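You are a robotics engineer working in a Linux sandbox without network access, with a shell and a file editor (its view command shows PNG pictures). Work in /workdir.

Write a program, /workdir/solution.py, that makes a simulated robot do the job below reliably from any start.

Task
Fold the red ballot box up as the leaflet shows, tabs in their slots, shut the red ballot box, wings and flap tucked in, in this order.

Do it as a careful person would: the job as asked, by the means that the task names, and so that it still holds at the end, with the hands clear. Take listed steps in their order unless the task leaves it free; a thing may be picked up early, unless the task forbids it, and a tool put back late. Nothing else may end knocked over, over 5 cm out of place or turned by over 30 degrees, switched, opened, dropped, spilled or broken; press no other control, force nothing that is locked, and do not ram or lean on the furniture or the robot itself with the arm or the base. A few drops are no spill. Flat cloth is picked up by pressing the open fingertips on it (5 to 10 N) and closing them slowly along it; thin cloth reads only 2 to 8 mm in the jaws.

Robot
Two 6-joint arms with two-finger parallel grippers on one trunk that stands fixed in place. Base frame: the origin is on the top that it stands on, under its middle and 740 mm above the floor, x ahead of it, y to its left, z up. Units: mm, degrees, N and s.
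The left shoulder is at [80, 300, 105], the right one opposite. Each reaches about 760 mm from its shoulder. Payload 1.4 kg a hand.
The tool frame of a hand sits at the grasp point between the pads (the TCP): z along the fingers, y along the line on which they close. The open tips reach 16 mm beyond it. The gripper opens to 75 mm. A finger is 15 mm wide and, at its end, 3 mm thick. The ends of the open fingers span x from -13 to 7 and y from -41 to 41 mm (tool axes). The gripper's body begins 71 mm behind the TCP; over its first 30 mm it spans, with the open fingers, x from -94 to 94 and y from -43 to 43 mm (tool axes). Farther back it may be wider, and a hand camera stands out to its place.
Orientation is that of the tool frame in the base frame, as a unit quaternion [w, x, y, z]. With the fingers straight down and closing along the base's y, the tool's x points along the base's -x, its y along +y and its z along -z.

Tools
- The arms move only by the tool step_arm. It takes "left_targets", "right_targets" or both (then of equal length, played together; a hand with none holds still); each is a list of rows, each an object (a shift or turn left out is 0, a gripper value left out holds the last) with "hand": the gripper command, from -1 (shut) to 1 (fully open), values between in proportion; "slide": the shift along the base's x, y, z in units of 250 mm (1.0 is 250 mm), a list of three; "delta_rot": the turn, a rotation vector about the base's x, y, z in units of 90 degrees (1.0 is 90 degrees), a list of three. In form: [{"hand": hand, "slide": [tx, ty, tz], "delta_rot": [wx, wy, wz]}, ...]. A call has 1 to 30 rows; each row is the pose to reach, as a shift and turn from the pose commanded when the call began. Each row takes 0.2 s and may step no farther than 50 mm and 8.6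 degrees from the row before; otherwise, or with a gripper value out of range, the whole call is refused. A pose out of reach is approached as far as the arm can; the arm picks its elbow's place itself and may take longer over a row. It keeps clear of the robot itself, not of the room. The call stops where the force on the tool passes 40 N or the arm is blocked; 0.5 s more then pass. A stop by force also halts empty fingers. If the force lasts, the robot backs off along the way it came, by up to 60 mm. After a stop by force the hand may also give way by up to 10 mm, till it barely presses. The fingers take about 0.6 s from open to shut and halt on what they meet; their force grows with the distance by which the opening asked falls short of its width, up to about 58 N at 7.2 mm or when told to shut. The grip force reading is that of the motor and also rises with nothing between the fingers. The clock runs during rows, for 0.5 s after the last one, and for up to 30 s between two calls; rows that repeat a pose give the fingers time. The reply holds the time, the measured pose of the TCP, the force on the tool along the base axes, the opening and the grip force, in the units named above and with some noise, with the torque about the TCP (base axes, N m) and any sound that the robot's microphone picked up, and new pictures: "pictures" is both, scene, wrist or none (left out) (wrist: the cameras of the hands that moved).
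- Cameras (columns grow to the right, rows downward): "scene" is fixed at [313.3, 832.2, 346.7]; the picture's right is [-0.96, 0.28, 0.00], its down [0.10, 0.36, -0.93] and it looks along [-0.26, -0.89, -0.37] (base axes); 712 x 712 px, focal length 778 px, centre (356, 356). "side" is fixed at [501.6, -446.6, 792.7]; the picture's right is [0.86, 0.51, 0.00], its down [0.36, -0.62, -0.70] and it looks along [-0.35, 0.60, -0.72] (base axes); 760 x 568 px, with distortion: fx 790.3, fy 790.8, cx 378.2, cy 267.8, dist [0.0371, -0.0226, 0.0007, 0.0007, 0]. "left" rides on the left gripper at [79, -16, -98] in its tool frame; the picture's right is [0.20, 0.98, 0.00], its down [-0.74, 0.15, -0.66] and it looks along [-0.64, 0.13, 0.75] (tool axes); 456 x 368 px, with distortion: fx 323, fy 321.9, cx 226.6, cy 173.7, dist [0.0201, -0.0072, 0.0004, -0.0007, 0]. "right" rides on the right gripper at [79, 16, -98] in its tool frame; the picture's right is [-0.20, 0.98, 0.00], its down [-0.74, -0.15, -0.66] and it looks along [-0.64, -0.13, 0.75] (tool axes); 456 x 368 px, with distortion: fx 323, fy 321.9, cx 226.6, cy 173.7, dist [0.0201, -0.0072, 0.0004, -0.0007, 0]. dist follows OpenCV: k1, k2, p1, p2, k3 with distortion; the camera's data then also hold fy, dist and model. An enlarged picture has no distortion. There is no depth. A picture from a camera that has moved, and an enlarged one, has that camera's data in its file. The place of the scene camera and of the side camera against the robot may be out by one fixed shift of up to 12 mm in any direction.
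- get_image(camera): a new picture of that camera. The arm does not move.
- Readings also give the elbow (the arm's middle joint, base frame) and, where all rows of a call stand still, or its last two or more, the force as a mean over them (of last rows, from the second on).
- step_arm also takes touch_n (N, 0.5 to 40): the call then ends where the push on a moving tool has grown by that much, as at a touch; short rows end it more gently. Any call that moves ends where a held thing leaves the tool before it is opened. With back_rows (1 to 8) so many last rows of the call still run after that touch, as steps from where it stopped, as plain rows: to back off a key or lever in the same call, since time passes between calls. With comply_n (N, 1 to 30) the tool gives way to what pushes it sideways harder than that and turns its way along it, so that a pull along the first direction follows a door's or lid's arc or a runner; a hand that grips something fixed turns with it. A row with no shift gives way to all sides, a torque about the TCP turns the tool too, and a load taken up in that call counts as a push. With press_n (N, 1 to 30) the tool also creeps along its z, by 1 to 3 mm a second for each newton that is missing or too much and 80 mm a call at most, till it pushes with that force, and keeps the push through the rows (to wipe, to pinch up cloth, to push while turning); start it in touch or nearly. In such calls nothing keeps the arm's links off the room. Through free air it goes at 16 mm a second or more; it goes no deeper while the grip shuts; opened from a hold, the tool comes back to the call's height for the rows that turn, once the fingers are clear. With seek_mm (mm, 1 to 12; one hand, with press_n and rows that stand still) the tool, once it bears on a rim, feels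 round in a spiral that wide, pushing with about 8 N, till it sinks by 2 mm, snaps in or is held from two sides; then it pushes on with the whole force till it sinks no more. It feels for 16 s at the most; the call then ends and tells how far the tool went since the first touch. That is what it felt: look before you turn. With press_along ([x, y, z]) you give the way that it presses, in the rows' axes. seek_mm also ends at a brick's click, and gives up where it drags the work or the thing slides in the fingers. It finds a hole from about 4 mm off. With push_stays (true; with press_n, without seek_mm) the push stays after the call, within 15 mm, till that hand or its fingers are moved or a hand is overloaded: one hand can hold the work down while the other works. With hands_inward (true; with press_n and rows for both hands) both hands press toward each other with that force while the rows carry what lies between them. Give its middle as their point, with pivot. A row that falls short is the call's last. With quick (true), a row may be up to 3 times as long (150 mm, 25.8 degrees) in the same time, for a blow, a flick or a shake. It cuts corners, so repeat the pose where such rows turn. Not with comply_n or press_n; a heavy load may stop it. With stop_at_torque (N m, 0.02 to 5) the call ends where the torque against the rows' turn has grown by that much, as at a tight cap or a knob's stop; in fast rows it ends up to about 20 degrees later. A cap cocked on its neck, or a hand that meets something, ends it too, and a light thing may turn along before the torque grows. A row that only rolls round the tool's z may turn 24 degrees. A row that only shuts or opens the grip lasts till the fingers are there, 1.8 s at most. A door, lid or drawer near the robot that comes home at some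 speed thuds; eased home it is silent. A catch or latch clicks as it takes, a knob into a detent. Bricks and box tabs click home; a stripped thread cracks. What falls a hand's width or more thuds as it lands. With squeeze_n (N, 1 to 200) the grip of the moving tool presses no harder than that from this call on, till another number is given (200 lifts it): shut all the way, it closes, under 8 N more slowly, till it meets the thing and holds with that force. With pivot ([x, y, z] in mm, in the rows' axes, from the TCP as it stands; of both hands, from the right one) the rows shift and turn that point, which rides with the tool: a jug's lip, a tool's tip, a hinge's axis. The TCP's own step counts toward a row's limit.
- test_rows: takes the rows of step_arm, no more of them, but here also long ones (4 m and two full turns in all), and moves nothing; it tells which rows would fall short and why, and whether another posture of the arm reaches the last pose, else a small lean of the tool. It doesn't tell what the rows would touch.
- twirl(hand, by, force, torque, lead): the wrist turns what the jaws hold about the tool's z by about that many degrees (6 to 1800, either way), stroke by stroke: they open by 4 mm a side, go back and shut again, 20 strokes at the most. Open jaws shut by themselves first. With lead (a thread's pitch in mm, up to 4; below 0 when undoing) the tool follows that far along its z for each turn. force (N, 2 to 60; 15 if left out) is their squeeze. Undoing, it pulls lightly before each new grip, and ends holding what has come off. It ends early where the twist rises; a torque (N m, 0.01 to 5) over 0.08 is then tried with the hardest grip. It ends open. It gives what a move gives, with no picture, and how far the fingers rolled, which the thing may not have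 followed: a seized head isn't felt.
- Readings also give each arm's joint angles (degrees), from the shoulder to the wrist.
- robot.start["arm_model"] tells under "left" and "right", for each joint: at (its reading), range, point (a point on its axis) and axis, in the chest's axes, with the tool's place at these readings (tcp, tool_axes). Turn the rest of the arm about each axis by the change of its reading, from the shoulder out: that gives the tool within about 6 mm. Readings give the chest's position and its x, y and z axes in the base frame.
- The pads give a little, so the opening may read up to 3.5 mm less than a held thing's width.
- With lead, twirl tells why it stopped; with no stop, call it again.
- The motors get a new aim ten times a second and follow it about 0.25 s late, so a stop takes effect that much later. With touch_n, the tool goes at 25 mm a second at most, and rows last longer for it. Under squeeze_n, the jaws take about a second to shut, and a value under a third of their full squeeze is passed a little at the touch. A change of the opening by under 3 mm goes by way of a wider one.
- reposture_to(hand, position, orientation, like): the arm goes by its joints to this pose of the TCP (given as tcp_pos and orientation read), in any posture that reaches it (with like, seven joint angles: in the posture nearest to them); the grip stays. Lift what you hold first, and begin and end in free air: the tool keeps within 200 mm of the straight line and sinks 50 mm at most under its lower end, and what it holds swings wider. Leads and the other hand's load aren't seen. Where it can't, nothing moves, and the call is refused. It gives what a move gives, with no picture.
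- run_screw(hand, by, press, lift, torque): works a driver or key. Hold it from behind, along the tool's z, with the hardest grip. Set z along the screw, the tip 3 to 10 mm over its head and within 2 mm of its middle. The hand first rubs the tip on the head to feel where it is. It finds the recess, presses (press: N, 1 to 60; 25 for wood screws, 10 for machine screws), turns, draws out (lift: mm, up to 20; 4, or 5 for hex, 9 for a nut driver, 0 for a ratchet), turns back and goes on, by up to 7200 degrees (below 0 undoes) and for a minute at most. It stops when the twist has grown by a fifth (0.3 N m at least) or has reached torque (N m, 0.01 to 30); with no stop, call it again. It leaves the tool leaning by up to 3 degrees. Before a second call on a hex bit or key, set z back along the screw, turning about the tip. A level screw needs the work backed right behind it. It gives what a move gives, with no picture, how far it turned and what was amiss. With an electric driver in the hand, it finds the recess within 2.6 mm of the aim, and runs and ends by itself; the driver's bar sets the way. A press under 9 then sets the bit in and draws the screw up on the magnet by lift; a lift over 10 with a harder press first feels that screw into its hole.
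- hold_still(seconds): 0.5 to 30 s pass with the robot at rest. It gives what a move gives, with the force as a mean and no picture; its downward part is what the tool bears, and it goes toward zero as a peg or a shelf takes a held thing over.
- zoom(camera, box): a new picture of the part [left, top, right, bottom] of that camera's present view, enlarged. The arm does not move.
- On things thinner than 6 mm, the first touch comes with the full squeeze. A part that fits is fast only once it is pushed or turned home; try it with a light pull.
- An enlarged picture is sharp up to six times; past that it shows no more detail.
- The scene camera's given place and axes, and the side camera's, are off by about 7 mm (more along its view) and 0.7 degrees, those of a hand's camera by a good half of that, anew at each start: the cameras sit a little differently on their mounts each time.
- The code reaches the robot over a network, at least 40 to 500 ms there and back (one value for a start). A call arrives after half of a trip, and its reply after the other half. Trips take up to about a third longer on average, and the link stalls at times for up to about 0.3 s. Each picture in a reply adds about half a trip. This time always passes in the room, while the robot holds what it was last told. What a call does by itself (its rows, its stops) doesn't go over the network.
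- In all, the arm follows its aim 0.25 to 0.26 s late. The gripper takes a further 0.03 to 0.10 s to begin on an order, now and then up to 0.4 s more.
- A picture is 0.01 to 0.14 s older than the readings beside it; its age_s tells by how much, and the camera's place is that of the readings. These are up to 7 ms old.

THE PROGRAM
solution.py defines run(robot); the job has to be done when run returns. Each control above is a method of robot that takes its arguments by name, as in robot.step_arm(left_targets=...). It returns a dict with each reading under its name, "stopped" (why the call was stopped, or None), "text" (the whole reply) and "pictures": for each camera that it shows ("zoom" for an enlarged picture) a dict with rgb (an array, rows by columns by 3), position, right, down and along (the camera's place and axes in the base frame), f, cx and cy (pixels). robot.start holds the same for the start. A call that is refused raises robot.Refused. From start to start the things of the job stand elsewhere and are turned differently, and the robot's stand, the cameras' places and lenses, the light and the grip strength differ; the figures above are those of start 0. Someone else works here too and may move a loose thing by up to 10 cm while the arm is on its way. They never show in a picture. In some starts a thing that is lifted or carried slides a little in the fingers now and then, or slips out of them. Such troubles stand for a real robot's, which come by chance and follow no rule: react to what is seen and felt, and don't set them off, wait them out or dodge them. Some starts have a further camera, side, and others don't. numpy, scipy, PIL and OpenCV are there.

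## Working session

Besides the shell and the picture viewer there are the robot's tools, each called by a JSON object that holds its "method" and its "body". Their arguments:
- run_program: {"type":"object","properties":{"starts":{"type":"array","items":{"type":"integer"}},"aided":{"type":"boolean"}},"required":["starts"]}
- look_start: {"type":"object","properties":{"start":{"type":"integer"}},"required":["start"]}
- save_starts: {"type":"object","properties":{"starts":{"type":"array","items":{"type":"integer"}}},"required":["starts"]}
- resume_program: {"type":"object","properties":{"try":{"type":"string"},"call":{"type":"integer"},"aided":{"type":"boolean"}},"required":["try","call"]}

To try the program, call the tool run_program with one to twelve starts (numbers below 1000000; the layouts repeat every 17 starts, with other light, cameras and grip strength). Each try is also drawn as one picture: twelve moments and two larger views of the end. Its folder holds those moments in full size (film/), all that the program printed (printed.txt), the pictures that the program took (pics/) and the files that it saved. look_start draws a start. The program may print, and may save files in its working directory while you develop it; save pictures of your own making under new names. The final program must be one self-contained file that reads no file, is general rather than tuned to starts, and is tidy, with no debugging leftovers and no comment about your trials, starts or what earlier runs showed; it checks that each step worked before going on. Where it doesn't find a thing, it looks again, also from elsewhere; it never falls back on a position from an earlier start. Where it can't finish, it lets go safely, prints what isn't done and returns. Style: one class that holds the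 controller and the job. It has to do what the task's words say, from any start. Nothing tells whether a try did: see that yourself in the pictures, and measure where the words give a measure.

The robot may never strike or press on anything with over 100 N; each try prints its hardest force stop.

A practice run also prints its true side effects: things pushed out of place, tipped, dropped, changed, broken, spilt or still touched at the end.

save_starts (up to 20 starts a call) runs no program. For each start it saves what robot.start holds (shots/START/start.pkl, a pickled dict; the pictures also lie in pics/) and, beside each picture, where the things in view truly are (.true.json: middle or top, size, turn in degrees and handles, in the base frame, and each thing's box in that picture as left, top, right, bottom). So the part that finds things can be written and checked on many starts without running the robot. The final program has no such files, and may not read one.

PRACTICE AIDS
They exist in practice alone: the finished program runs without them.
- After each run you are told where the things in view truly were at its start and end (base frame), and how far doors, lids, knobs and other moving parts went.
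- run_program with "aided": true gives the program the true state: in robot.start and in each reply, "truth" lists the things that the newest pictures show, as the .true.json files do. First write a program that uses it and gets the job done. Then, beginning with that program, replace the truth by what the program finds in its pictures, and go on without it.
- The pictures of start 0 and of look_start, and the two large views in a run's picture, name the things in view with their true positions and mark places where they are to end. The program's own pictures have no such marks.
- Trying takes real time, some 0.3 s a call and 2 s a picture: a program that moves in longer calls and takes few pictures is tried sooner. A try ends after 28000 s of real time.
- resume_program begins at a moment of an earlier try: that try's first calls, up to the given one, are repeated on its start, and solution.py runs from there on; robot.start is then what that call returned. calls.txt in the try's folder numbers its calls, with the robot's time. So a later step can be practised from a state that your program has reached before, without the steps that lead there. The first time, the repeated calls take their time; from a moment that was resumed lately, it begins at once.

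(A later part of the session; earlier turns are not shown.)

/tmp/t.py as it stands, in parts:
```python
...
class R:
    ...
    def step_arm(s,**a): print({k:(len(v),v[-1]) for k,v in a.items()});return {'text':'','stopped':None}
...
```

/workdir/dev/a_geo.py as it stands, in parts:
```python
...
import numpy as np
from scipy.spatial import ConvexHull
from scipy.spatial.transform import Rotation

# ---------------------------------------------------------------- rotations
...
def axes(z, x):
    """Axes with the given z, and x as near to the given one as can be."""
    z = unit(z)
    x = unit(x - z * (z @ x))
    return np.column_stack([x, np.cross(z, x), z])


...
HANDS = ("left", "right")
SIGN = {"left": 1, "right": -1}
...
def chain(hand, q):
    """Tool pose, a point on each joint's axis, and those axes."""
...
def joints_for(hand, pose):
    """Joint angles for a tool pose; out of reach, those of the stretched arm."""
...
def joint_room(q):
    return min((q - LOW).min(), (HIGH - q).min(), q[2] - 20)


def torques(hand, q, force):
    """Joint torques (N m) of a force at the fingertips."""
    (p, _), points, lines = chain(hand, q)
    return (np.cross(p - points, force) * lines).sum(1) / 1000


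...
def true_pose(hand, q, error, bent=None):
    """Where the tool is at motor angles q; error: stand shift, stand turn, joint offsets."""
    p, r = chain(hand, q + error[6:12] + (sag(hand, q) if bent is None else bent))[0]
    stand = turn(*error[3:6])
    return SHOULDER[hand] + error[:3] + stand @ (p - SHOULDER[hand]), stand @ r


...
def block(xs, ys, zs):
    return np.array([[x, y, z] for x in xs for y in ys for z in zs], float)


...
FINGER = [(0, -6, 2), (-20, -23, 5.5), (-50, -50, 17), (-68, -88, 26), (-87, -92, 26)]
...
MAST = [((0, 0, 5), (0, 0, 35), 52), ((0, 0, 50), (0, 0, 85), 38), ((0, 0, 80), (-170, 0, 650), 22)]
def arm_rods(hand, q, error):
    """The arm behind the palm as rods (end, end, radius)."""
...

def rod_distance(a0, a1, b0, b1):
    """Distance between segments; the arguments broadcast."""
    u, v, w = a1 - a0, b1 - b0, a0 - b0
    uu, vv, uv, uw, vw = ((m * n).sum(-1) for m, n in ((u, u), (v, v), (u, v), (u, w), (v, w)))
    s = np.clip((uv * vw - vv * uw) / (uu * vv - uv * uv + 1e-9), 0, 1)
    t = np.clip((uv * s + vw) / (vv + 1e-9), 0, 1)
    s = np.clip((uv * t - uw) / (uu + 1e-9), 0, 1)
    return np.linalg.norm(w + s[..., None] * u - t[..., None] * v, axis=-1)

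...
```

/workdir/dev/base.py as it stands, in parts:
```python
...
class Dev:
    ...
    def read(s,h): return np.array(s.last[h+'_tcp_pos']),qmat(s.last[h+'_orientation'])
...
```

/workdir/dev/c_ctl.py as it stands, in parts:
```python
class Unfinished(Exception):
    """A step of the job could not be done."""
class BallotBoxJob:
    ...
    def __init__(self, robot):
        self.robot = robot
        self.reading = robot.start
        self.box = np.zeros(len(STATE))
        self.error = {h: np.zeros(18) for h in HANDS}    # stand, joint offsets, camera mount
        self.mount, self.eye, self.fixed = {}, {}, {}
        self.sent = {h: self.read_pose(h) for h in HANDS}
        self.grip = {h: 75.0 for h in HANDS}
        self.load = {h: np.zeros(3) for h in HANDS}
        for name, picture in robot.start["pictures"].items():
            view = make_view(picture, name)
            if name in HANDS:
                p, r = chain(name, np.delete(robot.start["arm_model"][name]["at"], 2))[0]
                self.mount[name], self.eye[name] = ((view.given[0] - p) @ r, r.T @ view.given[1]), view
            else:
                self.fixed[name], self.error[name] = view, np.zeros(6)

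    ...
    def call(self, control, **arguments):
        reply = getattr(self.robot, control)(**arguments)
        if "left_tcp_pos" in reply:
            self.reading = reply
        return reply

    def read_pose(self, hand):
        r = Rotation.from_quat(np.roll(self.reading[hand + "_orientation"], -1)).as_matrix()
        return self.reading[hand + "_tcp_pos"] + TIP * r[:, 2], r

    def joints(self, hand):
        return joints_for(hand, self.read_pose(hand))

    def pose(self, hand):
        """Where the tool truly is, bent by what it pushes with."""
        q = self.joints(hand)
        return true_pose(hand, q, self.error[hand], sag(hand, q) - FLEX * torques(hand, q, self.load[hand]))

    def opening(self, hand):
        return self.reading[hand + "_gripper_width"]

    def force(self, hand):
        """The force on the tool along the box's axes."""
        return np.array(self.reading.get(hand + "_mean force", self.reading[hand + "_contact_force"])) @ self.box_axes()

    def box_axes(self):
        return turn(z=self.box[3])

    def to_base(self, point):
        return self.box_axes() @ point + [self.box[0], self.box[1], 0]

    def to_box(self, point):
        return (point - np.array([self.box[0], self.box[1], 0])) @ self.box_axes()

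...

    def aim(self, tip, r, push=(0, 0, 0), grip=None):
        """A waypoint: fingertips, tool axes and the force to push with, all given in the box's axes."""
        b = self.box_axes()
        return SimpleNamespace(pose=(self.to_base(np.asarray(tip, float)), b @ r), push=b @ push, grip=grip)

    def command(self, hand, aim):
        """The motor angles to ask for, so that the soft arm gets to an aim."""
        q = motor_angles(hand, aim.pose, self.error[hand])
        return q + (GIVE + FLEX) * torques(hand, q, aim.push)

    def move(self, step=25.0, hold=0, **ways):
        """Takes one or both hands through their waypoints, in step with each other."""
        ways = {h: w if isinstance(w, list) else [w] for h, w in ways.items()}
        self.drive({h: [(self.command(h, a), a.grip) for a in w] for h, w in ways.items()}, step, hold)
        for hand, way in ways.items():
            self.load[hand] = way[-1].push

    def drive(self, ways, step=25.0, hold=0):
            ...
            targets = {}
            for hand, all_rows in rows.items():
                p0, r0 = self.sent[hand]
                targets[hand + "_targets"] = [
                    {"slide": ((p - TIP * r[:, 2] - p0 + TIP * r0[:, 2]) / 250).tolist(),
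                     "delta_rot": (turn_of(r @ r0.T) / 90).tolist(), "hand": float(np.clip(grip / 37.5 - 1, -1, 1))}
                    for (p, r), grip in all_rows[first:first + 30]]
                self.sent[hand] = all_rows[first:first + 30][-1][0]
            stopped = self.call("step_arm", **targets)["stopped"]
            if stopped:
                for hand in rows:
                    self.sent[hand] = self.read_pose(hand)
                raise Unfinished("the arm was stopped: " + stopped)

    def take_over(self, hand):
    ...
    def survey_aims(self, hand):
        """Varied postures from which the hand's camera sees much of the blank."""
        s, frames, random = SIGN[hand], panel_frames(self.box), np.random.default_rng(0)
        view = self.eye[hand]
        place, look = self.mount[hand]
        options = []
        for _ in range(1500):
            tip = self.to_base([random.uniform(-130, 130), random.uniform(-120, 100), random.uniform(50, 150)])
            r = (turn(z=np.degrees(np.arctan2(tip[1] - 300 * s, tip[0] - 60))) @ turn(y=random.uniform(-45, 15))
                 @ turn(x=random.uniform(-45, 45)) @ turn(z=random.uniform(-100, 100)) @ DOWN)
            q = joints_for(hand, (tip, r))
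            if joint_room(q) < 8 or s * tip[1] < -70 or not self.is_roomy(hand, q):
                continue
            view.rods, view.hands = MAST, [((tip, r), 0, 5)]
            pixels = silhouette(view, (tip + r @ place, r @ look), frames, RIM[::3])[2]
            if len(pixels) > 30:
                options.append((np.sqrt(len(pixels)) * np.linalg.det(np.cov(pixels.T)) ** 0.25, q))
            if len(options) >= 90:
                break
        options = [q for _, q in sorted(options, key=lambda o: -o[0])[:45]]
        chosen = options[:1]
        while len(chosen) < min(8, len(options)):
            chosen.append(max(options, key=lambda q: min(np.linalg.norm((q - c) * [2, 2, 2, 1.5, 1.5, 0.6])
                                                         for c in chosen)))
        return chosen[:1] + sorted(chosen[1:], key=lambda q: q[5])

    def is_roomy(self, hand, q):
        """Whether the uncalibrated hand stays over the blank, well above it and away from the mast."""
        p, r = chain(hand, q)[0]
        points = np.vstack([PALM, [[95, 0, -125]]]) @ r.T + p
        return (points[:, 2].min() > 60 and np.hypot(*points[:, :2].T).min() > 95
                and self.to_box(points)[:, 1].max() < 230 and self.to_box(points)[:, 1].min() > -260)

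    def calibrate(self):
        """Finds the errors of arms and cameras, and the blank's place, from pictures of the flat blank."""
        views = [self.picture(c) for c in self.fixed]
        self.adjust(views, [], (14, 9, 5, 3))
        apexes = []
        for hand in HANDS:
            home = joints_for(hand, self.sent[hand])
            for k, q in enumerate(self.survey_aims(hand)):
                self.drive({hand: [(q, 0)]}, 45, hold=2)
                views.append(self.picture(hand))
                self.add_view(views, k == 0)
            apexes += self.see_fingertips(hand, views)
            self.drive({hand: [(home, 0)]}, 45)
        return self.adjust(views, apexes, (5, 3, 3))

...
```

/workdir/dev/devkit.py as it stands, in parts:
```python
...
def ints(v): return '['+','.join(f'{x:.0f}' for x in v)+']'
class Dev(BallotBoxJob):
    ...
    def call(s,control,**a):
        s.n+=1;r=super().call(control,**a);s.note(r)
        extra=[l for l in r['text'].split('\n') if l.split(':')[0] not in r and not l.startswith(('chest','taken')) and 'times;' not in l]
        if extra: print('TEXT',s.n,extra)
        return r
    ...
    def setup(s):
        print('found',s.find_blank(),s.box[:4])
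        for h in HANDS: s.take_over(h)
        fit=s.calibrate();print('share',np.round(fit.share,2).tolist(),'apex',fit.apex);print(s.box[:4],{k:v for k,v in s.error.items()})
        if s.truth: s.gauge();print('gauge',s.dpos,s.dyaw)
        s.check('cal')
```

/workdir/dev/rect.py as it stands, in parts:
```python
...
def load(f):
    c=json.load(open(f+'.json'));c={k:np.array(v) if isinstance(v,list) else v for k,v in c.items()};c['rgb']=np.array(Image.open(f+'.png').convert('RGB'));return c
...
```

{"method": "run_program", "body": {"starts": [11]}}

```text
start 11: the program ran to its end; ended at 24 s after 11 calls; force stops 0; side effects: none; picture: runs/011_start11/film.png
truly, at the start (base frame, mm): red ballot box middle [186.0, 17.0, 2.0], turned 80.0 degrees; red ballot box right inner wall middle [223.0, 212.0, 2.0], turned to 0.0 degrees (shut 90.0, open 0.0); red ballot box right front ear middle [293.0, 119.0, 2.0], turned to -0.0 degrees (shut 90.0, open 0.0); red ballot box right wall top middle [216.0, 179.0, 2.0], turned to 0.0 degrees (shut 90.0, open 0.0); red ballot box left front ear middle [250.0, -117.0, 2.0], turned to -0.0 degrees (shut 90.0, open 0.0); red ballot box right outer wall middle [210.0, 144.0, 2.0], turned to -0.0 degrees (shut 90.0, open 0.0); red ballot box left inner wall middle [150.0, -179.0, 2.0], turned to 0.0 degrees (shut 90.0, open 0.0); red ballot box left wall top middle [157.0, -146.0, 2.0], turned to 0.0 degrees (shut 90.0, open 0.0); red ballot box left outer wall middle [163.0, -111.0, 2.0], turned to -0.0 degrees (shut 90.0, open 0.0); red ballot box right back ear middle [123.0, 150.0, 2.0], turned to -0.0 degrees (shut 90.0, open 0.0); red ballot box front wall middle [273.0, 1.0, 2.0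], turned to 0.0 degrees (shut 90.0, open 0.0); red ballot box left back ear middle [80.0, -86.0, 2.0], turned to 0.0 degrees (shut 90.0, open 0.0); red ballot box right lid wing middle [34.0, 157.0, 2.0], turned to 0.0 degrees (shut 90.0, open 0.0); red ballot box back wall middle [100.0, 32.0, 2.0], turned to -0.0 degrees (shut 90.0, open 0.0)
truly, at the end (base frame, mm): red ballot box middle [186.0, 17.0, 2.0], turned 80.0 degrees; red ballot box right inner wall middle [223.0, 212.0, 2.0], turned to 0.0 degrees (shut 90.0, open 0.0); red ballot box right front ear middle [293.0, 119.0, 2.0], turned to -0.0 degrees (shut 90.0, open 0.0); red ballot box right wall top middle [216.0, 179.0, 2.0], turned to 0.0 degrees (shut 90.0, open 0.0); red ballot box left front ear middle [250.0, -117.0, 2.0], turned to -0.0 degrees (shut 90.0, open 0.0); red ballot box right outer wall middle [210.0, 144.0, 2.0], turned to -0.0 degrees (shut 90.0, open 0.0); red ballot box left inner wall middle [150.0, -179.0, 2.0], turned to 0.0 degrees (shut 90.0, open 0.0); red ballot box left wall top middle [157.0, -146.0, 2.0], turned to 0.0 degrees (shut 90.0, open 0.0); red ballot box left outer wall middle [163.0, -111.0, 2.0], turned to -0.0 degrees (shut 90.0, open 0.0); red ballot box right back ear middle [123.0, 150.0, 2.0], turned to -0.0 degrees (shut 90.0, open 0.0); red ballot box front wall middle [273.0, 1.0, 2.0], turned to 0.0 degrees (shut 90.0, open 0.0); red ballot box right lid wing middle [34.0, 157.0, 2.0], turned to 0.0 degrees (shut 90.0, open 0.0); red ballot box left back ear middle [80.0, -86.0, 2.0], turned to 0.0 degrees (shut 90.0, open 0.0); red ballot box back wall middle [100.0, 32.0, 2.0], turned to -0.0 degrees (shut 90.0, open 0.0)
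truly, parts that move: red ballot box right inner wall turns from 90 (shut) to 0 (open) degrees: 0 at the start, 0 to 0 on the way, 0 at the end; red ballot box right front ear turns from 90 (shut) to 0 (open) degrees: -0 at the start, -0 to -0 on the way, -0 at the end; red ballot box right wall top turns from 90 (shut) to 0 (open) degrees: 0 at the start, 0 to 0 on the way, 0 at the end; red ballot box left front ear turns from 90 (shut) to 0 (open) degrees: -0 at the start, -0 to -0 on the way, -0 at the end; red ballot box right outer wall turns from 90 (shut) to 0 (open) degrees: -0 at the start, -0 to -0 on the way, -0 at the end; red ballot box left inner wall turns from 90 (shut) to 0 (open) degrees: 0 at the start, 0 to 0 on the way, 0 at the end; red ballot box left wall top turns from 90 (shut) to 0 (open) degrees: 0 at the start, 0 to 0 on the way, 0 at the end; red ballot box left outer wall turns from 90 (shut) to 0 (open) degrees: -0 at the start, -0 to -0 on the way, -0 at the end
1.0295947790145874
6 left [85,-4,132,45,114,-105] [85,-3,131,45,113,-105] 12.3
8 left [85,-4,132,45,114,-105] [85,-3,132,45,113,-105] 15.4
10 left [85,-8,123,57,114,-105] [85,-7,124,57,113,-105] 17.3
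11 left [0,20,80,81,90,1] [1,20,80,81,90,0] 23.4
t: 23.4
left_tcp_pos: [373.8, 296.2, 128.5]
left_orientation: [-0.009, 0.004, 1.0, 0.002]
left_contact_force: [-1.5, 0.0, -1.4]
left_moment: [0.01, 0.01, -0.02]
left_gripper_width: 0.0
left_grip_force: 37.0
left_joint angles: [0.8, 20.0, 0.0, 80.4, 80.7, 90.2, 0.4]
left_elbow: [169.0, 300.8, 353.5]
right_tcp_pos: [379.3, -296.1, 128.4]
right_orientation: [-0.016, 0.001, 1.0, 0.003]
right_contact_force: [1.0, 0.0, 0.1]
right_moment: [0.02, 0.01, -0.02]
right_gripper_width: 75.2
right_grip_force: 0.1
right_joint angles: [0.5, 22.1, 0.0, 77.7, 82.1, 89.7, 0.6]
right_elbow: [176.8, -297.8, 349.5]
left joints allow a turn about the tool's z of: [120.0, -120.0]
chest position: [-0.2, 0.1, 105.2]
chest axes: [[1.0, 0.0, 0.0], [0.0, 1.0, 0.0], [0.0, 0.0, 1.0]]
```

```bash
cd /workdir && cat > dev/exp.py <<'E'
def run(robot):
    s=Dev(robot)
    old=s.drive
    def drive(ways,*a,**k):
        old(ways,*a,**k)
        for h in ways: print(s.n,h,ints(ways[h][-1][0]),ints(s.joints(h)),s.reading['t'])
        if s.n>27: raise SystemExit
    s.drive=drive
    s.setup()
E
./mk
```

```text
(no output)
```

{"method": "run_program", "body": {"starts": [11], "aided": true}}

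```text
start 11: the program ran to its end; ended at 43 s after 28 calls; force stops 0; side effects: none; picture: runs/012_start11/film.png
truly, at the start (base frame, mm): red ballot box middle [186.0, 17.0, 2.0], turned 80.0 degrees; red ballot box right inner wall middle [223.0, 212.0, 2.0], turned to 0.0 degrees (shut 90.0, open 0.0); red ballot box right front ear middle [293.0, 119.0, 2.0], turned to -0.0 degrees (shut 90.0, open 0.0); red ballot box right wall top middle [216.0, 179.0, 2.0], turned to 0.0 degrees (shut 90.0, open 0.0); red ballot box left front ear middle [250.0, -117.0, 2.0], turned to -0.0 degrees (shut 90.0, open 0.0); red ballot box right outer wall middle [210.0, 144.0, 2.0], turned to -0.0 degrees (shut 90.0, open 0.0); red ballot box left inner wall middle [150.0, -179.0, 2.0], turned to 0.0 degrees (shut 90.0, open 0.0); red ballot box left wall top middle [157.0, -146.0, 2.0], turned to 0.0 degrees (shut 90.0, open 0.0); red ballot box left outer wall middle [163.0, -111.0, 2.0], turned to -0.0 degrees (shut 90.0, open 0.0); red ballot box right back ear middle [123.0, 150.0, 2.0], turned to -0.0 degrees (shut 90.0, open 0.0); red ballot box front wall middle [273.0, 1.0, 2.0], turned to 0.0 degrees (shut 90.0, open 0.0); red ballot box left back ear middle [80.0, -86.0, 2.0], turned to 0.0 degrees (shut 90.0, open 0.0); red ballot box right lid wing middle [34.0, 157.0, 2.0], turned to 0.0 degrees (shut 90.0, open 0.0); red ballot box back wall middle [100.0, 32.0, 2.0], turned to -0.0 degrees (shut 90.0, open 0.0)
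truly, at the end (base frame, mm): red ballot box middle [186.0, 17.0, 2.0], turned 80.0 degrees; red ballot box right outer wall middle [210.0, 144.0, 2.0], turned to 0.0 degrees (shut 90.0, open 0.0); red ballot box right back ear middle [123.0, 150.0, 2.0], turned to 0.0 degrees (shut 90.0, open 0.0); red ballot box right wall top middle [216.0, 179.0, 2.0], turned to -0.0 degrees (shut 90.0, open 0.0); red ballot box right front ear middle [293.0, 119.0, 2.0], turned to 0.0 degrees (shut 90.0, open 0.0); red ballot box back wall middle [100.0, 32.0, 2.0], turned to 0.0 degrees (shut 90.0, open 0.0); red ballot box front wall middle [273.0, 1.0, 2.0], turned to 0.0 degrees (shut 90.0, open 0.0); red ballot box right inner wall middle [223.0, 212.0, 2.0], turned to -0.0 degrees (shut 90.0, open 0.0); red ballot box right lid wing middle [34.0, 157.0, 2.0], turned to 0.0 degrees (shut 90.0, open 0.0); red ballot box lid middle [14.0, 48.0, 2.0], turned to -0.0 degrees (shut 90.0, open 0.0); red ballot box left outer wall middle [163.0, -111.0, 2.0], turned to 0.0 degrees (shut 90.0, open 0.0); red ballot box left back ear middle [80.0, -86.0, 2.0], turned to 0.0 degrees (shut 90.0, open 0.0); red ballot box left front ear middle [250.0, -117.0, 2.0], turned to -0.0 degrees (shut 90.0, open 0.0); red ballot box left wall top middle [157.0, -146.0, 2.0], turned to -0.0 degrees (shut 90.0, open 0.0); red ballot box left lid wing middle [-5.0, -60.0, 2.0], turned to -0.0 degrees (shut 90.0, open 0.0); red ballot box tuck flap middle [-67.0, 63.0, 2.0], turned to -0.0 degrees (shut 90.0, open 0.0)
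truly, parts that move: red ballot box right inner wall turns from 90 (shut) to 0 (open) degrees: 0 at the start, 0 to 0 on the way, -0 at the end; red ballot box right front ear turns from 90 (shut) to 0 (open) degrees: -0 at the start, -0 to -0 on the way, 0 at the end; red ballot box right wall top turns from 90 (shut) to 0 (open) degrees: 0 at the start, 0 to 0 on the way, -0 at the end; red ballot box left front ear turns from 90 (shut) to 0 (open) degrees: -0 at the start, -0 to -0 on the way, -0 at the end; red ballot box right outer wall turns from 90 (shut) to 0 (open) degrees: -0 at the start, -0 to -0 on the way, 0 at the end; red ballot box left inner wall turns from 90 (shut) to 0 (open) degrees: 0 at the start, 0 to 0 on the way, 0 at the end; red ballot box left wall top turns from 90 (shut) to 0 (open) degrees: 0 at the start, 0 to 0 on the way, -0 at the end; red ballot box left outer wall turns from 90 (shut) to 0 (open) degrees: -0 at the start, -0 to -0 on the way, 0 at the end
found 1.0295947790145874 [192.  32.   0.  81.]
7 left [41,4,106,74,62,65] [41,4,105,75,62,65] 9.2
9 left [33,2,116,61,57,-104] [34,2,116,61,57,-104] 15.8
11 left [57,-29,132,48,88,-67] [57,-29,132,48,87,-67] 18.7
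13 left [72,18,110,77,117,-59] [72,17,110,77,117,-59] 22.4
15 left [43,-53,154,45,55,-42] [46,-46,149,49,62,-44] 26.6
17 left [122,-42,154,58,132,1] [46,-46,149,49,62,-44] 28.4
19 left [9,0,124,56,37,18] [46,-46,149,49,62,-44] 30.2
21 left [78,-34,131,66,114,55] [46,-46,149,49,62,-44] 32.0
23 left [83,-1,131,46,113,-107] [75,16,115,81,106,-116] 37.0
25 left [83,-1,131,46,113,-107] [75,17,115,78,105,-117] 40.1
27 left [83,-5,123,58,113,-107] [75,13,109,88,105,-118] 42.0
28 left [0,20,80,81,90,1] [73,13,109,88,104,-117] 43.1
```

```bash
cd /workdir && python3 - <<'E'
p='dev/devkit.py';s=open(p).read()
s=s.replace("""if l.split(':')[0] not in r and not l.startswith(('chest','taken')) and 'times;' not in l]""","""if not l.startswith(('chest','taken','t:','left_','right_')) and 'times;' not in l and 'joints allow' not in l]""")
open(p,'w').write(s)
E
cat > dev/exp.py <<'E'
def run(robot):
    def mv(sl,n):
        r=robot.step_arm(left_targets=[{'slide':list(np.array(sl)*(i+1)/n/250)} for i in range(n)]);print(r['text']);print([k for k in r],r['stopped']);return r
    mv((-100,0,0),4);mv((-200,0,0),8);mv((0,0,0),1);mv((50,0,0),2)
E
./mk
```

```text
(no output)
```

{"method": "run_program", "body": {"starts": [11], "aided": true}}

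```text
start 11: the program ran to its end; ended at 6 s after 4 calls; force stops 0; side effects: none; picture: runs/013_start11/film.png
truly, at the start (base frame, mm): red ballot box middle [186.0, 17.0, 2.0], turned 80.0 degrees; red ballot box right inner wall middle [223.0, 212.0, 2.0], turned to 0.0 degrees (shut 90.0, open 0.0); red ballot box right front ear middle [293.0, 119.0, 2.0], turned to -0.0 degrees (shut 90.0, open 0.0); red ballot box right wall top middle [216.0, 179.0, 2.0], turned to 0.0 degrees (shut 90.0, open 0.0); red ballot box left front ear middle [250.0, -117.0, 2.0], turned to -0.0 degrees (shut 90.0, open 0.0); red ballot box right outer wall middle [210.0, 144.0, 2.0], turned to -0.0 degrees (shut 90.0, open 0.0); red ballot box left inner wall middle [150.0, -179.0, 2.0], turned to 0.0 degrees (shut 90.0, open 0.0); red ballot box left wall top middle [157.0, -146.0, 2.0], turned to 0.0 degrees (shut 90.0, open 0.0); red ballot box left outer wall middle [163.0, -111.0, 2.0], turned to -0.0 degrees (shut 90.0, open 0.0); red ballot box right back ear middle [123.0, 150.0, 2.0], turned to -0.0 degrees (shut 90.0, open 0.0); red ballot box front wall middle [273.0, 1.0, 2.0], turned to 0.0 degrees (shut 90.0, open 0.0); red ballot box left back ear middle [80.0, -86.0, 2.0], turned to 0.0 degrees (shut 90.0, open 0.0); red ballot box right lid wing middle [34.0, 157.0, 2.0], turned to 0.0 degrees (shut 90.0, open 0.0); red ballot box back wall middle [100.0, 32.0, 2.0], turned to -0.0 degrees (shut 90.0, open 0.0)
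truly, at the end (base frame, mm): red ballot box middle [186.0, 17.0, 2.0], turned 80.0 degrees; red ballot box right inner wall middle [223.0, 212.0, 2.0], turned to 0.0 degrees (shut 90.0, open 0.0); red ballot box right wall top middle [216.0, 179.0, 2.0], turned to 0.0 degrees (shut 90.0, open 0.0); red ballot box right outer wall middle [210.0, 144.0, 2.0], turned to -0.0 degrees (shut 90.0, open 0.0); red ballot box right back ear middle [123.0, 150.0, 2.0], turned to -0.0 degrees (shut 90.0, open 0.0); red ballot box right lid wing middle [34.0, 157.0, 2.0], turned to 0.0 degrees (shut 90.0, open 0.0); red ballot box right front ear middle [293.0, 119.0, 2.0], turned to -0.0 degrees (shut 90.0, open 0.0); red ballot box left front ear middle [250.0, -117.0, 2.0], turned to -0.0 degrees (shut 90.0, open 0.0); red ballot box back wall middle [100.0, 32.0, 2.0], turned to -0.0 degrees (shut 90.0, open 0.0); red ballot box left inner wall middle [150.0, -179.0, 2.0], turned to 0.0 degrees (shut 90.0, open 0.0); red ballot box left wall top middle [157.0, -146.0, 2.0], turned to 0.0 degrees (shut 90.0, open 0.0); red ballot box lid middle [14.0, 48.0, 2.0], turned to -0.0 degrees (shut 90.0, open 0.0); red ballot box left outer wall middle [163.0, -111.0, 2.0], turned to -0.0 degrees (shut 90.0, open 0.0); red ballot box front wall middle [273.0, 1.0, 2.0], turned to 0.0 degrees (shut 90.0, open 0.0); red ballot box tuck flap middle [-67.0, 63.0, 2.0], turned to -0.0 degrees (shut 90.0, open 0.0); red ballot box left back ear middle [80.0, -86.0, 2.0], turned to 0.0 degrees (shut 90.0, open 0.0)
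truly, parts that move: red ballot box right inner wall turns from 90 (shut) to 0 (open) degrees: 0 at the start, 0 to 0 on the way, 0 at the end; red ballot box right front ear turns from 90 (shut) to 0 (open) degrees: -0 at the start, -0 to -0 on the way, -0 at the end; red ballot box right wall top turns from 90 (shut) to 0 (open) degrees: 0 at the start, 0 to 0 on the way, 0 at the end; red ballot box left front ear turns from 90 (shut) to 0 (open) degrees: -0 at the start, -0 to -0 on the way, -0 at the end; red ballot box right outer wall turns from 90 (shut) to 0 (open) degrees: -0 at the start, -0 to -0 on the way, -0 at the end; red ballot box left inner wall turns from 90 (shut) to 0 (open) degrees: 0 at the start, 0 to 0 on the way, 0 at the end; red ballot box left wall top turns from 90 (shut) to 0 (open) degrees: 0 at the start, 0 to 0 on the way, 0 at the end; red ballot box left outer wall turns from 90 (shut) to 0 (open) degrees: -0 at the start, -0 to -0 on the way, -0 at the end
 [141.4, 296.9, 117.7]
left_orientation: [-0.008, 0.001, 1.0, -0.002]
left_contact_force: [-1.0, -0.3, 0.1]
left_mean force: [0.36, 0.61, 0.59]
left_moment: [0.03, -0.02, -0.02]
left_gripper_width: 75.2
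left_grip_force: 0.0
left_joint angles: [1.2, -32.4, 0.0, 129.5, 83.8, 89.8, 1.2]
left_elbow: [-61.8, 303.6, 325.7]
right_tcp_pos: [397.2, -295.8, 120.7]
right_orientation: [-0.014, 0.001, 1.0, 0.003]
right_contact_force: [0.2, -0.7, -0.6]
right_mean force: [-0.03, 0.0, -0.16]
right_moment: [-0.03, 0.01, -0.02]
right_gripper_width: 75.2
right_grip_force: 0.1
right_joint angles: [0.5, 26.2, 0.0, 73.6, 81.9, 89.7, 0.6]
right_elbow: [196.6, -298.7, 343.1]
left joints allow a turn about the tool's z of: [0.0, -10.0]
chest position: [-0.2, 0.1, 105.2]
chest axes: [[1.0, 0.0, 0.0], [0.0, 1.0, 0.0], [0.0, 0.0, 1.0]]
['stopped', 'text', 't', 'left_tcp_pos', 'left_orientation', 'left_contact_force', 'left_mean force', 'left_moment', 'left_gripper_width', 'left_grip_force', 'left_joint angles', 'left_elbow', 'right_tcp_pos', 'right_orientation', 'right_contact_force', 'right_mean force', 'right_moment', 'right_gripper_width', 'right_grip_force', 'right_joint angles', 'right_elbow', "left joints allow a turn about the tool's z of", 'chest position', 'chest axes', 'truth', 'pictures'] None
t: 6.3
left_tcp_pos: [183.5, 295.2, 116.1]
left_orientation: [-0.017, -0.002, 1.0, -0.001]
left_contact_force: [-1.4, -0.5, -0.8]
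left_moment: [0.0, 0.04, 0.0]
left_gripper_width: 75.2
left_grip_force: 0.1
left_joint angles: [1.4, -21.5, 0.0, 124.3, 79.1, 89.8, 1.6]
left_elbow: [-16.5, 303.0, 353.2]
right_tcp_pos: [397.2, -295.8, 120.7]
right_orientation: [-0.014, 0.001, 1.0, 0.003]
right_contact_force: [1.3, 0.4, 0.2]
right_moment: [0.02, 0.02, 0.02]
right_gripper_width: 75.2
right_grip_force: 0.1
right_joint angles: [0.5, 26.2, 0.0, 73.5, 81.9, 89.7, 0.6]
right_elbow: [196.6, -298.7, 343.1]
left joints allow a turn about the tool's z of: [130.0, -130.0]
chest position: [-0.2, 0.1, 105.2]
chest axes: [[1.0, 0.0, 0.0], [0.0, 1.0, 0.0], [0.0, 0.0, 1.0]]
['stopped', 'text', 't', 'left_tcp_pos', 'left_orientation', 'left_contact_force', 'left_moment', 'left_gripper_width', 'left_grip_force', 'left_joint angles', 'left_elbow', 'right_tcp_pos', 'right_orientation', 'right_contact_force', 'right_moment', 'right_gripper_width', 'right_grip_force', 'right_joint angles', 'right_elbow', "left joints allow a turn about the tool's z of", 'chest position', 'chest axes', 'truth', 'pictures'] None
```

```bash
cd /workdir && grep -v -E "^(right_|chest|left_(mom|grip|elb|cont|orient)|\[)" runs/013_start11/printed.txt | cut -c1-400
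```

```text
t: 1.6
left_tcp_pos: [297.4, 296.9, 117.1]
left_joint angles: [0.5, 3.4, 0.0, 103.1, 75.0, 89.8, 0.5]
left joints allow a turn about the tool's z of: [120.0, -120.0]
t: 3.9
left_tcp_pos: [141.5, 296.9, 117.7]
left_joint angles: [1.2, -32.4, 0.0, 129.5, 83.8, 89.8, 1.2]
left hand out of reach, approached as far as the arm can: row 7 (row 7: the arm would meet the robot's body; short by 19.0 mm and 0.0 degrees)
left joints allow a turn about the tool's z of: [0.0, -10.0]
t: 5.0
left_tcp_pos: [141.4, 296.9, 117.7]
left_mean force: [0.36, 0.61, 0.59]
left_joint angles: [1.2, -32.4, 0.0, 129.5, 83.8, 89.8, 1.2]
left joints allow a turn about the tool's z of: [0.0, -10.0]
t: 6.3
left_tcp_pos: [183.5, 295.2, 116.1]
left_joint angles: [1.4, -21.5, 0.0, 124.3, 79.1, 89.8, 1.6]
left joints allow a turn about the tool's z of: [130.0, -130.0]
```

```bash
cd /workdir && python3 - <<'E'
p='dev/a_geo.py';s=open(p).read()
s=s.replace('''def torques(hand, q, force):
    """Joint torques (N m) of a force at the fingertips."""
    (p, _), points, lines = chain(hand, q)
    return (np.cross(p - points, force) * lines).sum(1) / 1000
''','''def torques(hand, q, force, at=(0, 0, 0)):
    """Joint torques (N m) of a force at a point of the tool."""
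    (p, r), points, lines = chain(hand, q)
    return (np.cross(p + r @ at - points, force) * lines).sum(1) / 1000
''')
s=s.replace('''def rod_distance(a0, a1, b0, b1):''','''def balls_of(rods):
    """Rods as rows of (x, y, z, radius)."""
    return np.array([[*(np.array(a) + t * np.subtract(b, a)), size] for a, b, size in rods
                     for t in np.linspace(0, 1, 2 + int(np.linalg.norm(np.subtract(b, a)) / max(size, 15)))])


FINGER_SKIN = np.array([[x, y, -z] for z in (0, 7, 14, 21, 30, 40, 50, 59, 68, 78)
                        for reach, thick in [[np.interp(z, [-f[0] for f in FINGER], [f[k] for f in FINGER]) for k in (1, 2)]]
                        for x in np.linspace(reach, 6.5, 2 + int(-reach / 14)) for y in (0, thick)])
PALM_SKIN = block(np.linspace(-94, 12, 7), np.linspace(-48, 48, 7), (-87, -117))
MAST_BALLS = balls_of(MAST)


def hand_skin(pose, opening):
    """Points on fingers and palm as rows of (x, y, z, 0)."""
    finger = FINGER_SKIN + [0, opening / 2, 0]
    points = np.vstack([finger, finger * [1, -1, 1], PALM_SKIN]) @ pose[1].T + pose[0]
    return np.column_stack([points, np.zeros(len(points))])


def gap(a, b):
    """Least distance between two sets of balls."""
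    return (cdist(a[:, :3], b[:, :3]) - a[:, 3:] - b[:, 3]).min()


def arm_shape(hand, q, opening, error):
    """Balls that cover an arm: its root, its middle, and its hand."""
    rods = arm_rods(hand, q, error)
    return (balls_of(rods[:3]), balls_of(rods[3:9]),
            np.vstack([hand_skin(true_pose(hand, q, error, 0), opening), balls_of(rods[9:])]))


def rod_distance(a0, a1, b0, b1):''')
s=s.replace("from scipy.spatial import ConvexHull\n","from scipy.spatial import ConvexHull\nfrom scipy.spatial.distance import cdist\n")
open(p,'w').write(s)

p='dev/c_ctl.py';s=open(p).read()
s=s.replace('''        self.load = {h: np.zeros(3) for h in HANDS}
''','''        self.load = {h: (np.zeros(3), np.zeros(3)) for h in HANDS}    # force, and where on the tool
''')
s=s.replace("torques(hand, q, self.load[hand])","torques(hand, q, *self.load[hand])")
s=s.replace('''    def aim(self, tip, r, push=(0, 0, 0), grip=None):
        """A waypoint: fingertips, tool axes and the force to push with, all given in the box's axes."""
        b = self.box_axes()
        return SimpleNamespace(pose=(self.to_base(np.asarray(tip, float)), b @ r), push=b @ push, grip=grip)
''','''    def aim(self, place, r, push=(0, 0, 0), grip=None, at=(0, 0, 0)):
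        """A waypoint in the box's axes: the place for the tool's point `at`, tool axes and the force to push with."""
        b = self.box_axes()
        return SimpleNamespace(pose=(self.to_base(place - r @ at), b @ r), load=(b @ push, at), grip=grip)
''')
s=s.replace("torques(hand, q, aim.push)","torques(hand, q, *aim.load)").replace("self.load[hand] = way[-1].push","self.load[hand] = way[-1].load")
s=s.replace('''            stopped = self.call("step_arm", **targets)["stopped"]
            if stopped:
                for hand in rows:
                    self.sent[hand] = self.read_pose(hand)
                raise Unfinished("the arm was stopped: " + stopped)
''','''            reply = self.call("step_arm", **targets)
            if reply["stopped"] or "out of reach" in reply["text"]:
                for hand in rows:
                    self.sent[hand] = self.read_pose(hand)
                raise Unfinished(reply["stopped"] or "a pose was out of reach")
''')
a=s.index('    def is_roomy');b=s.index('    def calibrate')
s=s[:a]+'''    def is_roomy(self, hand, q):
        """Whether the uncalibrated hand stays over the blank, well above it and away from the robot."""
        root, middle, tool = arm_shape(hand, q, 0, self.error[hand])
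        depth = self.to_box(tool[:, :3])[:, 1]
        return ((tool[:, 2] - tool[:, 3]).min() > 40 and gap(tool, root) > 50 and depth.max() < 230
                and depth.min() > -260 and gap(np.vstack([middle, tool]), MAST_BALLS) > 40)

'''+s[b:]
s=s.replace("if joint_room(q) < 8 or","if joint_room(q) < 10 or")
open(p,'w').write(s)
E
cat > /tmp/t.py <<'E'
import pickle,numpy as np
src=''.join(open(f'/workdir/dev/{n}.py').read() for n in('a_geo','b_vis','c_ctl'));exec(src)
for q in ([1.2,-32.4,129.5,83.8,89.8,1.2],[46,-46,149,49,62,-44],[57,-29,132,48,87,-67],[1.4,-21.5,124.3,79.1,89.8,1.6],[75,13,109,88,105,-118]):
    root,mid,tool=arm_shape('left',np.array(q),75,np.zeros(18));print(q,gap(tool,root),gap(mid[-6:],root),gap(tool,MAST_BALLS),len(tool))
E
python3 /tmp/t.py; cat dev/t_find.py
```

```text
[1.2, -32.4, 129.5, 83.8, 89.8, 1.2] -12.257849004144255 105.43664122672376 245.00935745977864 291
[46, -46, 149, 49, 62, -44] -10.910916252114475 70.18827969812946 116.69705684419267 291
[57, -29, 132, 48, 87, -67] 102.14581908032153 140.2675287635809 123.36766371029086 291
[1.4, -21.5, 124.3, 79.1, 89.8, 1.6] 6.045316496606546 124.9285388605862 265.4823108721148 291
[75, 13, 109, 88, 105, -118] 83.32540861013214 148.30611970746966 60.02350168934103 291
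import pickle,json,time,runpy,numpy as np
G=runpy.run_path('/workdir/solution.py')
class R:
    def __init__(s,n): s.start=pickle.load(open(f'/workdir/shots/{n}/start.pkl','rb'))
    def get_image(s,camera): return dict(text='',pictures=s.start['pictures'])
for n in range(17):
    r=R(n);del r.start['pictures']['side'];j=G['BallotBoxJob'](r);t=time.time();sc=j.find_blank();t1=time.time()
    tr=[x for x in json.load(open(f'/workdir/shots/{n}/pics/000_scene.true.json'))['things'] if x['name']=='red ballot box'][0]
    print(n,round(sc,2),j.box[[0,1,3]]-[*tr['centre'][:2],tr['yaw']%360],[len(j.survey_aims(h)) for h in('left','right')],round(t1-t,1),round(time.time()-t1,1))
```

```bash
cd /workdir && sed -i 's/gap(tool, root) > 50/gap(tool, root) > 25/' dev/c_ctl.py && cat > dev/exp.py <<'E'
def run(robot):
    s=Dev(robot);s.setup()
    for h in HANDS:
        e=SIGN[h];home=joints_for(h,s.sent[h])
        for r,g in ((axes((0,0,-1),(e,.5,0)),0),(axes((-.6*e,0,-1),(0,1,0)),30),(axes((0,.6,-1),(e,0,0)),30)):
            at=np.array([0,(g/2+2)*np.sign(-r[2,1]),0])*(g>0)
            s.move(**{h:[s.aim((40*e,0,70),r,grip=g),s.aim((40*e,0,15),r,at=at)]});out=[]
            for z in (8,4,0,-4):
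                s.move(hold=2,**{h:s.aim((40*e,0,z),r,at=at)});p,R=s.pose(h);low=min((p+R@[x,y*(s.opening(h)/2+2),0])[2] for x in(-6,6.5) for y in(-1,1));out.append(f'{low:.1f}/{s.force(h)[2]:.1f}')
            print(h,out);s.move(**{h:s.aim((40*e,0,70),r)})
        s.drive({h:[(home,0)]},45)
E
./mk
```

```text
(no output)
```

{"method": "run_program", "body": {"starts": [11,3], "aided": true}}

```text
start 11: the program ran to its end; ended at 190 s after 88 calls; force stops 0; side effects: none; picture: runs/014_start11/film.png
truly, at the start (base frame, mm): red ballot box middle [186.0, 17.0, 2.0], turned 80.0 degrees; red ballot box right inner wall middle [223.0, 212.0, 2.0], turned to 0.0 degrees (shut 90.0, open 0.0); red ballot box right front ear middle [293.0, 119.0, 2.0], turned to -0.0 degrees (shut 90.0, open 0.0); red ballot box right wall top middle [216.0, 179.0, 2.0], turned to 0.0 degrees (shut 90.0, open 0.0); red ballot box left front ear middle [250.0, -117.0, 2.0], turned to -0.0 degrees (shut 90.0, open 0.0); red ballot box right outer wall middle [210.0, 144.0, 2.0], turned to -0.0 degrees (shut 90.0, open 0.0); red ballot box left inner wall middle [150.0, -179.0, 2.0], turned to 0.0 degrees (shut 90.0, open 0.0); red ballot box left wall top middle [157.0, -146.0, 2.0], turned to 0.0 degrees (shut 90.0, open 0.0); red ballot box left outer wall middle [163.0, -111.0, 2.0], turned to -0.0 degrees (shut 90.0, open 0.0); red ballot box right back ear middle [123.0, 150.0, 2.0], turned to -0.0 degrees (shut 90.0, open 0.0); red ballot box front wall middle [273.0, 1.0, 2.0], turned to 0.0 degrees (shut 90.0, open 0.0); red ballot box left back ear middle [80.0, -86.0, 2.0], turned to 0.0 degrees (shut 90.0, open 0.0); red ballot box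 right lid wing middle [34.0, 157.0, 2.0], turned to 0.0 degrees (shut 90.0, open 0.0); red ballot box back wall middle [100.0, 32.0, 2.0], turned to -0.0 degrees (shut 90.0, open 0.0)
truly, at the end (base frame, mm): red ballot box middle [187.0, 17.0, 2.0], turned 80.0 degrees; red ballot box right inner wall middle [223.0, 213.0, 2.0], turned to -0.0 degrees (shut 90.0, open 0.0); red ballot box right front ear middle [294.0, 120.0, 2.0], turned to 0.0 degrees (shut 90.0, open 0.0); red ballot box right wall top middle [216.0, 179.0, 2.0], turned to -0.0 degrees (shut 90.0, open 0.0); red ballot box left front ear middle [250.0, -116.0, 2.0], turned to 0.0 degrees (shut 90.0, open 0.0); red ballot box right outer wall middle [210.0, 145.0, 2.0], turned to 0.0 degrees (shut 90.0, open 0.0); red ballot box left inner wall middle [151.0, -179.0, 2.0], turned to -0.0 degrees (shut 90.0, open 0.0); red ballot box left wall top middle [157.0, -145.0, 2.0], turned to -0.0 degrees (shut 90.0, open 0.0); red ballot box left outer wall middle [163.0, -111.0, 2.0], turned to 0.0 degrees (shut 90.0, open 0.0); red ballot box right back ear middle [123.0, 151.0, 2.0], turned to 0.0 degrees (shut 90.0, open 0.0); red ballot box front wall middle [273.0, 1.0, 2.0], turned to 0.0 degrees (shut 90.0, open 0.0); red ballot box left back ear middle [80.0, -85.0, 2.0], turned to 0.0 degrees (shut 90.0, open 0.0); red ballot box right lid wing middle [35.0, 157.0, 2.0], turned to 0.0 degrees (shut 90.0, open 0.0); red ballot box back wall middle [100.0, 33.0, 2.0], turned to -0.0 degrees (shut 90.0, open 0.0)
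truly, parts that move: red ballot box right inner wall turns from 90 (shut) to 0 (open) degrees: 0 at the start, 0 to 0 on the way, -0 at the end; red ballot box right front ear turns from 90 (shut) to 0 (open) degrees: -0 at the start, -0 to -0 on the way, 0 at the end; red ballot box right wall top turns from 90 (shut) to 0 (open) degrees: 0 at the start, 0 to 0 on the way, -0 at the end; red ballot box left front ear turns from 90 (shut) to 0 (open) degrees: -0 at the start, -0 to -0 on the way, 0 at the end; red ballot box right outer wall turns from 90 (shut) to 0 (open) degrees: -0 at the start, -0 to -0 on the way, 0 at the end; red ballot box left inner wall turns from 90 (shut) to 0 (open) degrees: 0 at the start, 0 to 0 on the way, -0 at the end; red ballot box left wall top turns from 90 (shut) to 0 (open) degrees: 0 at the start, 0 to 0 on the way, -0 at the end; red ballot box left outer wall turns from 90 (shut) to 0 (open) degrees: -0 at the start, -0 to -0 on the way, 0 at the end
found 1.0295947790145874 [192.  32.   0.  81.]
share [0.85, 0.96, 0.97, 0.92, 0.97, 0.98, 0.99, 0.8, 0.95, 0.88, 1.0, 0.99, 0.84, 0.83, 0.87, 0.84, 0.85, 0.97, 0.84, 0.87, 1.0, 0.97] apex [ 2.5 -1.1 -1.  -0.6 -0.   0.6  1.8 -0.3 -1.   0.8  0.2  1.4]
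[187.9  20.4   0.   79.6] {'left': array([-12.1,   1. ,   0.7,   0.3,  -0.6,   0. ,  -0.2,  -0.5,  -0.2,  -3.4,  -0.3,  -2.2,  -8.4,   2.7,   9.1,   0.1,  -0.3,  -0.3]), 'right': array([ 5.7,  7.7, -0.1, -0.1, -1.2,  0.1,  0.9, -0.4,  0.7, -0.6,  2.6, -0.1,  0.5,  1.7, -3.9,  0.1, -0.6,  0.5]), 'scene': array([ 5.2, -6.8, -2.1,  0.3,  0.4, -0.5]), 'side': array([-0.2,  0.1, -6.2,  0.1, -0.3, -0.2])}
gauge [1.8 3.9 0. ] -0.14523561006963348
CHECK cal call 50 t 112.7 real 97
left ['11.5/0.4', '7.4/0.8', '4.0/0.8', '2.3/3.7']
left ['11.1/0.6', '7.0/0.9', '3.3/1.7', '3.1/4.8']
LIMIT 63 left [52,32,79,96,69,-51]
left ['12.1/0.5', '6.8/0.4', '4.1/0.5', '2.5/2.2']
LIMIT 68 left [52,32,79,96,69,-51]
right ['11.7/0.4', '8.3/0.8', '3.8/0.3', '2.7/3.0']
right ['11.9/0.8', '7.1/0.9', '3.1/1.3', '2.9/3.1']
right ['11.5/0.7', '7.6/0.8', '3.9/0.8', '3.3/3.3']

start 3: the program crashed; ended at 25 s after 17 calls; force stops 0; side effects: none; picture: runs/014_start3/film.png
truly, at the start (base frame, mm): red ballot box middle [138.0, 46.0, 2.0], turned 86.0 degrees; red ballot box right front ear middle [233.0, 159.0, 2.0], turned to -0.0 degrees (shut 90.0, open 0.0); red ballot box right inner wall middle [152.0, 244.0, 2.0], turned to 0.0 degrees (shut 90.0, open 0.0); red ballot box right wall top middle [150.0, 210.0, 2.0], turned to 0.0 degrees (shut 90.0, open 0.0); red ballot box right outer wall middle [147.0, 175.0, 2.0], turned to -0.0 degrees (shut 90.0, open 0.0); red ballot box left front ear middle [216.0, -80.0, 2.0], turned to -0.0 degrees (shut 90.0, open 0.0); red ballot box front wall middle [226.0, 40.0, 2.0], turned to 0.0 degrees (shut 90.0, open 0.0); red ballot box left inner wall middle [124.0, -153.0, 2.0], turned to 0.0 degrees (shut 90.0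, open 0.0); red ballot box left wall top middle [127.0, -119.0, 2.0], turned to 0.0 degrees (shut 90.0, open 0.0); red ballot box left outer wall middle [129.0, -84.0, 2.0], turned to -0.0 degrees (shut 90.0, open 0.0); red ballot box right back ear middle [60.0, 171.0, 2.0], turned to -0.0 degrees (shut 90.0, open 0.0); red ballot box left back ear middle [43.0, -68.0, 2.0], turned to 0.0 degrees (shut 90.0, open 0.0); red ballot box back wall middle [50.0, 52.0, 2.0], turned to -0.0 degrees (shut 90.0, open 0.0)
truly, at the end (base frame, mm): red ballot box middle [138.0, 46.0, 2.0], turned 86.0 degrees; red ballot box back wall middle [50.0, 52.0, 2.0], turned to -0.0 degrees (shut 90.0, open 0.0); red ballot box left back ear middle [43.0, -68.0, 2.0], turned to 0.0 degrees (shut 90.0, open 0.0); red ballot box left outer wall middle [129.0, -84.0, 2.0], turned to -0.0 degrees (shut 90.0, open 0.0); red ballot box lid middle [-37.0, 58.0, 2.0], turned to -0.0 degrees (shut 90.0, open 0.0); red ballot box left lid wing middle [-44.0, -52.0, 2.0], turned to 0.0 degrees (shut 90.0, open 0.0); red ballot box left wall top middle [127.0, -119.0, 2.0], turned to 0.0 degrees (shut 90.0, open 0.0); red ballot box front wall middle [226.0, 40.0, 2.0], turned to 0.0 degrees (shut 90.0, open 0.0); red ballot box right back ear middle [60.0, 171.0, 2.0], turned to -0.0 degrees (shut 90.0, open 0.0); red ballot box left front ear middle [216.0, -80.0, 2.0], turned to -0.0 degrees (shut 90.0, open 0.0); red ballot box right outer wall middle [147.0, 175.0, 2.0], turned to -0.0 degrees (shut 90.0, open 0.0); red ballot box left inner wall middle [124.0, -153.0, 2.0], turned to 0.0 degrees (shut 90.0, open 0.0); red ballot box right lid wing middle [-29.0, 168.0, 2.0], turned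 to 0.0 degrees (shut 90.0, open 0.0); red ballot box tuck flap middle [-118.0, 64.0, 2.0], turned to -0.0 degrees (shut 90.0, open 0.0); red ballot box right wall top middle [150.0, 210.0, 2.0], turned to 0.0 degrees (shut 90.0, open 0.0); red ballot box right front ear middle [233.0, 159.0, 2.0], turned to -0.0 degrees (shut 90.0, open 0.0)
truly, parts that move: red ballot box right front ear turns from 90 (shut) to 0 (open) degrees: -0 at the start, -0 to -0 on the way, -0 at the end; red ballot box right inner wall turns from 90 (shut) to 0 (open) degrees: 0 at the start, 0 to 0 on the way, 0 at the end; red ballot box right wall top turns from 90 (shut) to 0 (open) degrees: 0 at the start, 0 to 0 on the way, 0 at the end; red ballot box right outer wall turns from 90 (shut) to 0 (open) degrees: -0 at the start, -0 to -0 on the way, -0 at the end; red ballot box left front ear turns from 90 (shut) to 0 (open) degrees: -0 at the start, -0 to -0 on the way, -0 at the end; red ballot box front wall turns from 90 (shut) to 0 (open) degrees: 0 at the start, 0 to 0 on the way, 0 at the end; red ballot box left inner wall turns from 90 (shut) to 0 (open) degrees: 0 at the start, 0 to 0 on the way, 0 at the end; red ballot box left wall top turns from 90 (shut) to 0 (open) degrees: 0 at the start, 0 to 0 on the way, 0 at the end
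found 0.9627982378005981 [152.  60.   0.  87.]
TEXT 17 ["left hand out of reach, approached as far as the arm can: row 3 (row 3: the arm would meet the robot's body; short by 16.0 mm and 2.0 degrees)"]
Traceback (most recent call last):
  File "solution.py", line 892, in run
    s=Dev(robot);s.setup()
                 ~~~~~~~^^
  File "solution.py", line 888, in setup
    fit=s.calibrate();print('share',np.round(fit.share,2).tolist(),'apex',fit.apex);print(s.box[:4],{k:v for k,v in s.error.items()})
  File "solution.py", line 730, in calibrate
    self.drive({hand: [(q, 0)]}, 45, hold=2)
    ~~~~~~~~~~^^^^^^^^^^^^^^^^^^^^^^^^^^^^^^
  File "solution.py", line 855, in drive
    return super().drive(ways,*a,**k)
           ~~~~~~~~~~~~~^^^^^^^^^^^^^
  File "solution.py", line 605, in drive
    raise Unfinished(reply["stopped"] or "a pose was out of reach")
<run_path>.Unfinished: a pose was out of reach
```

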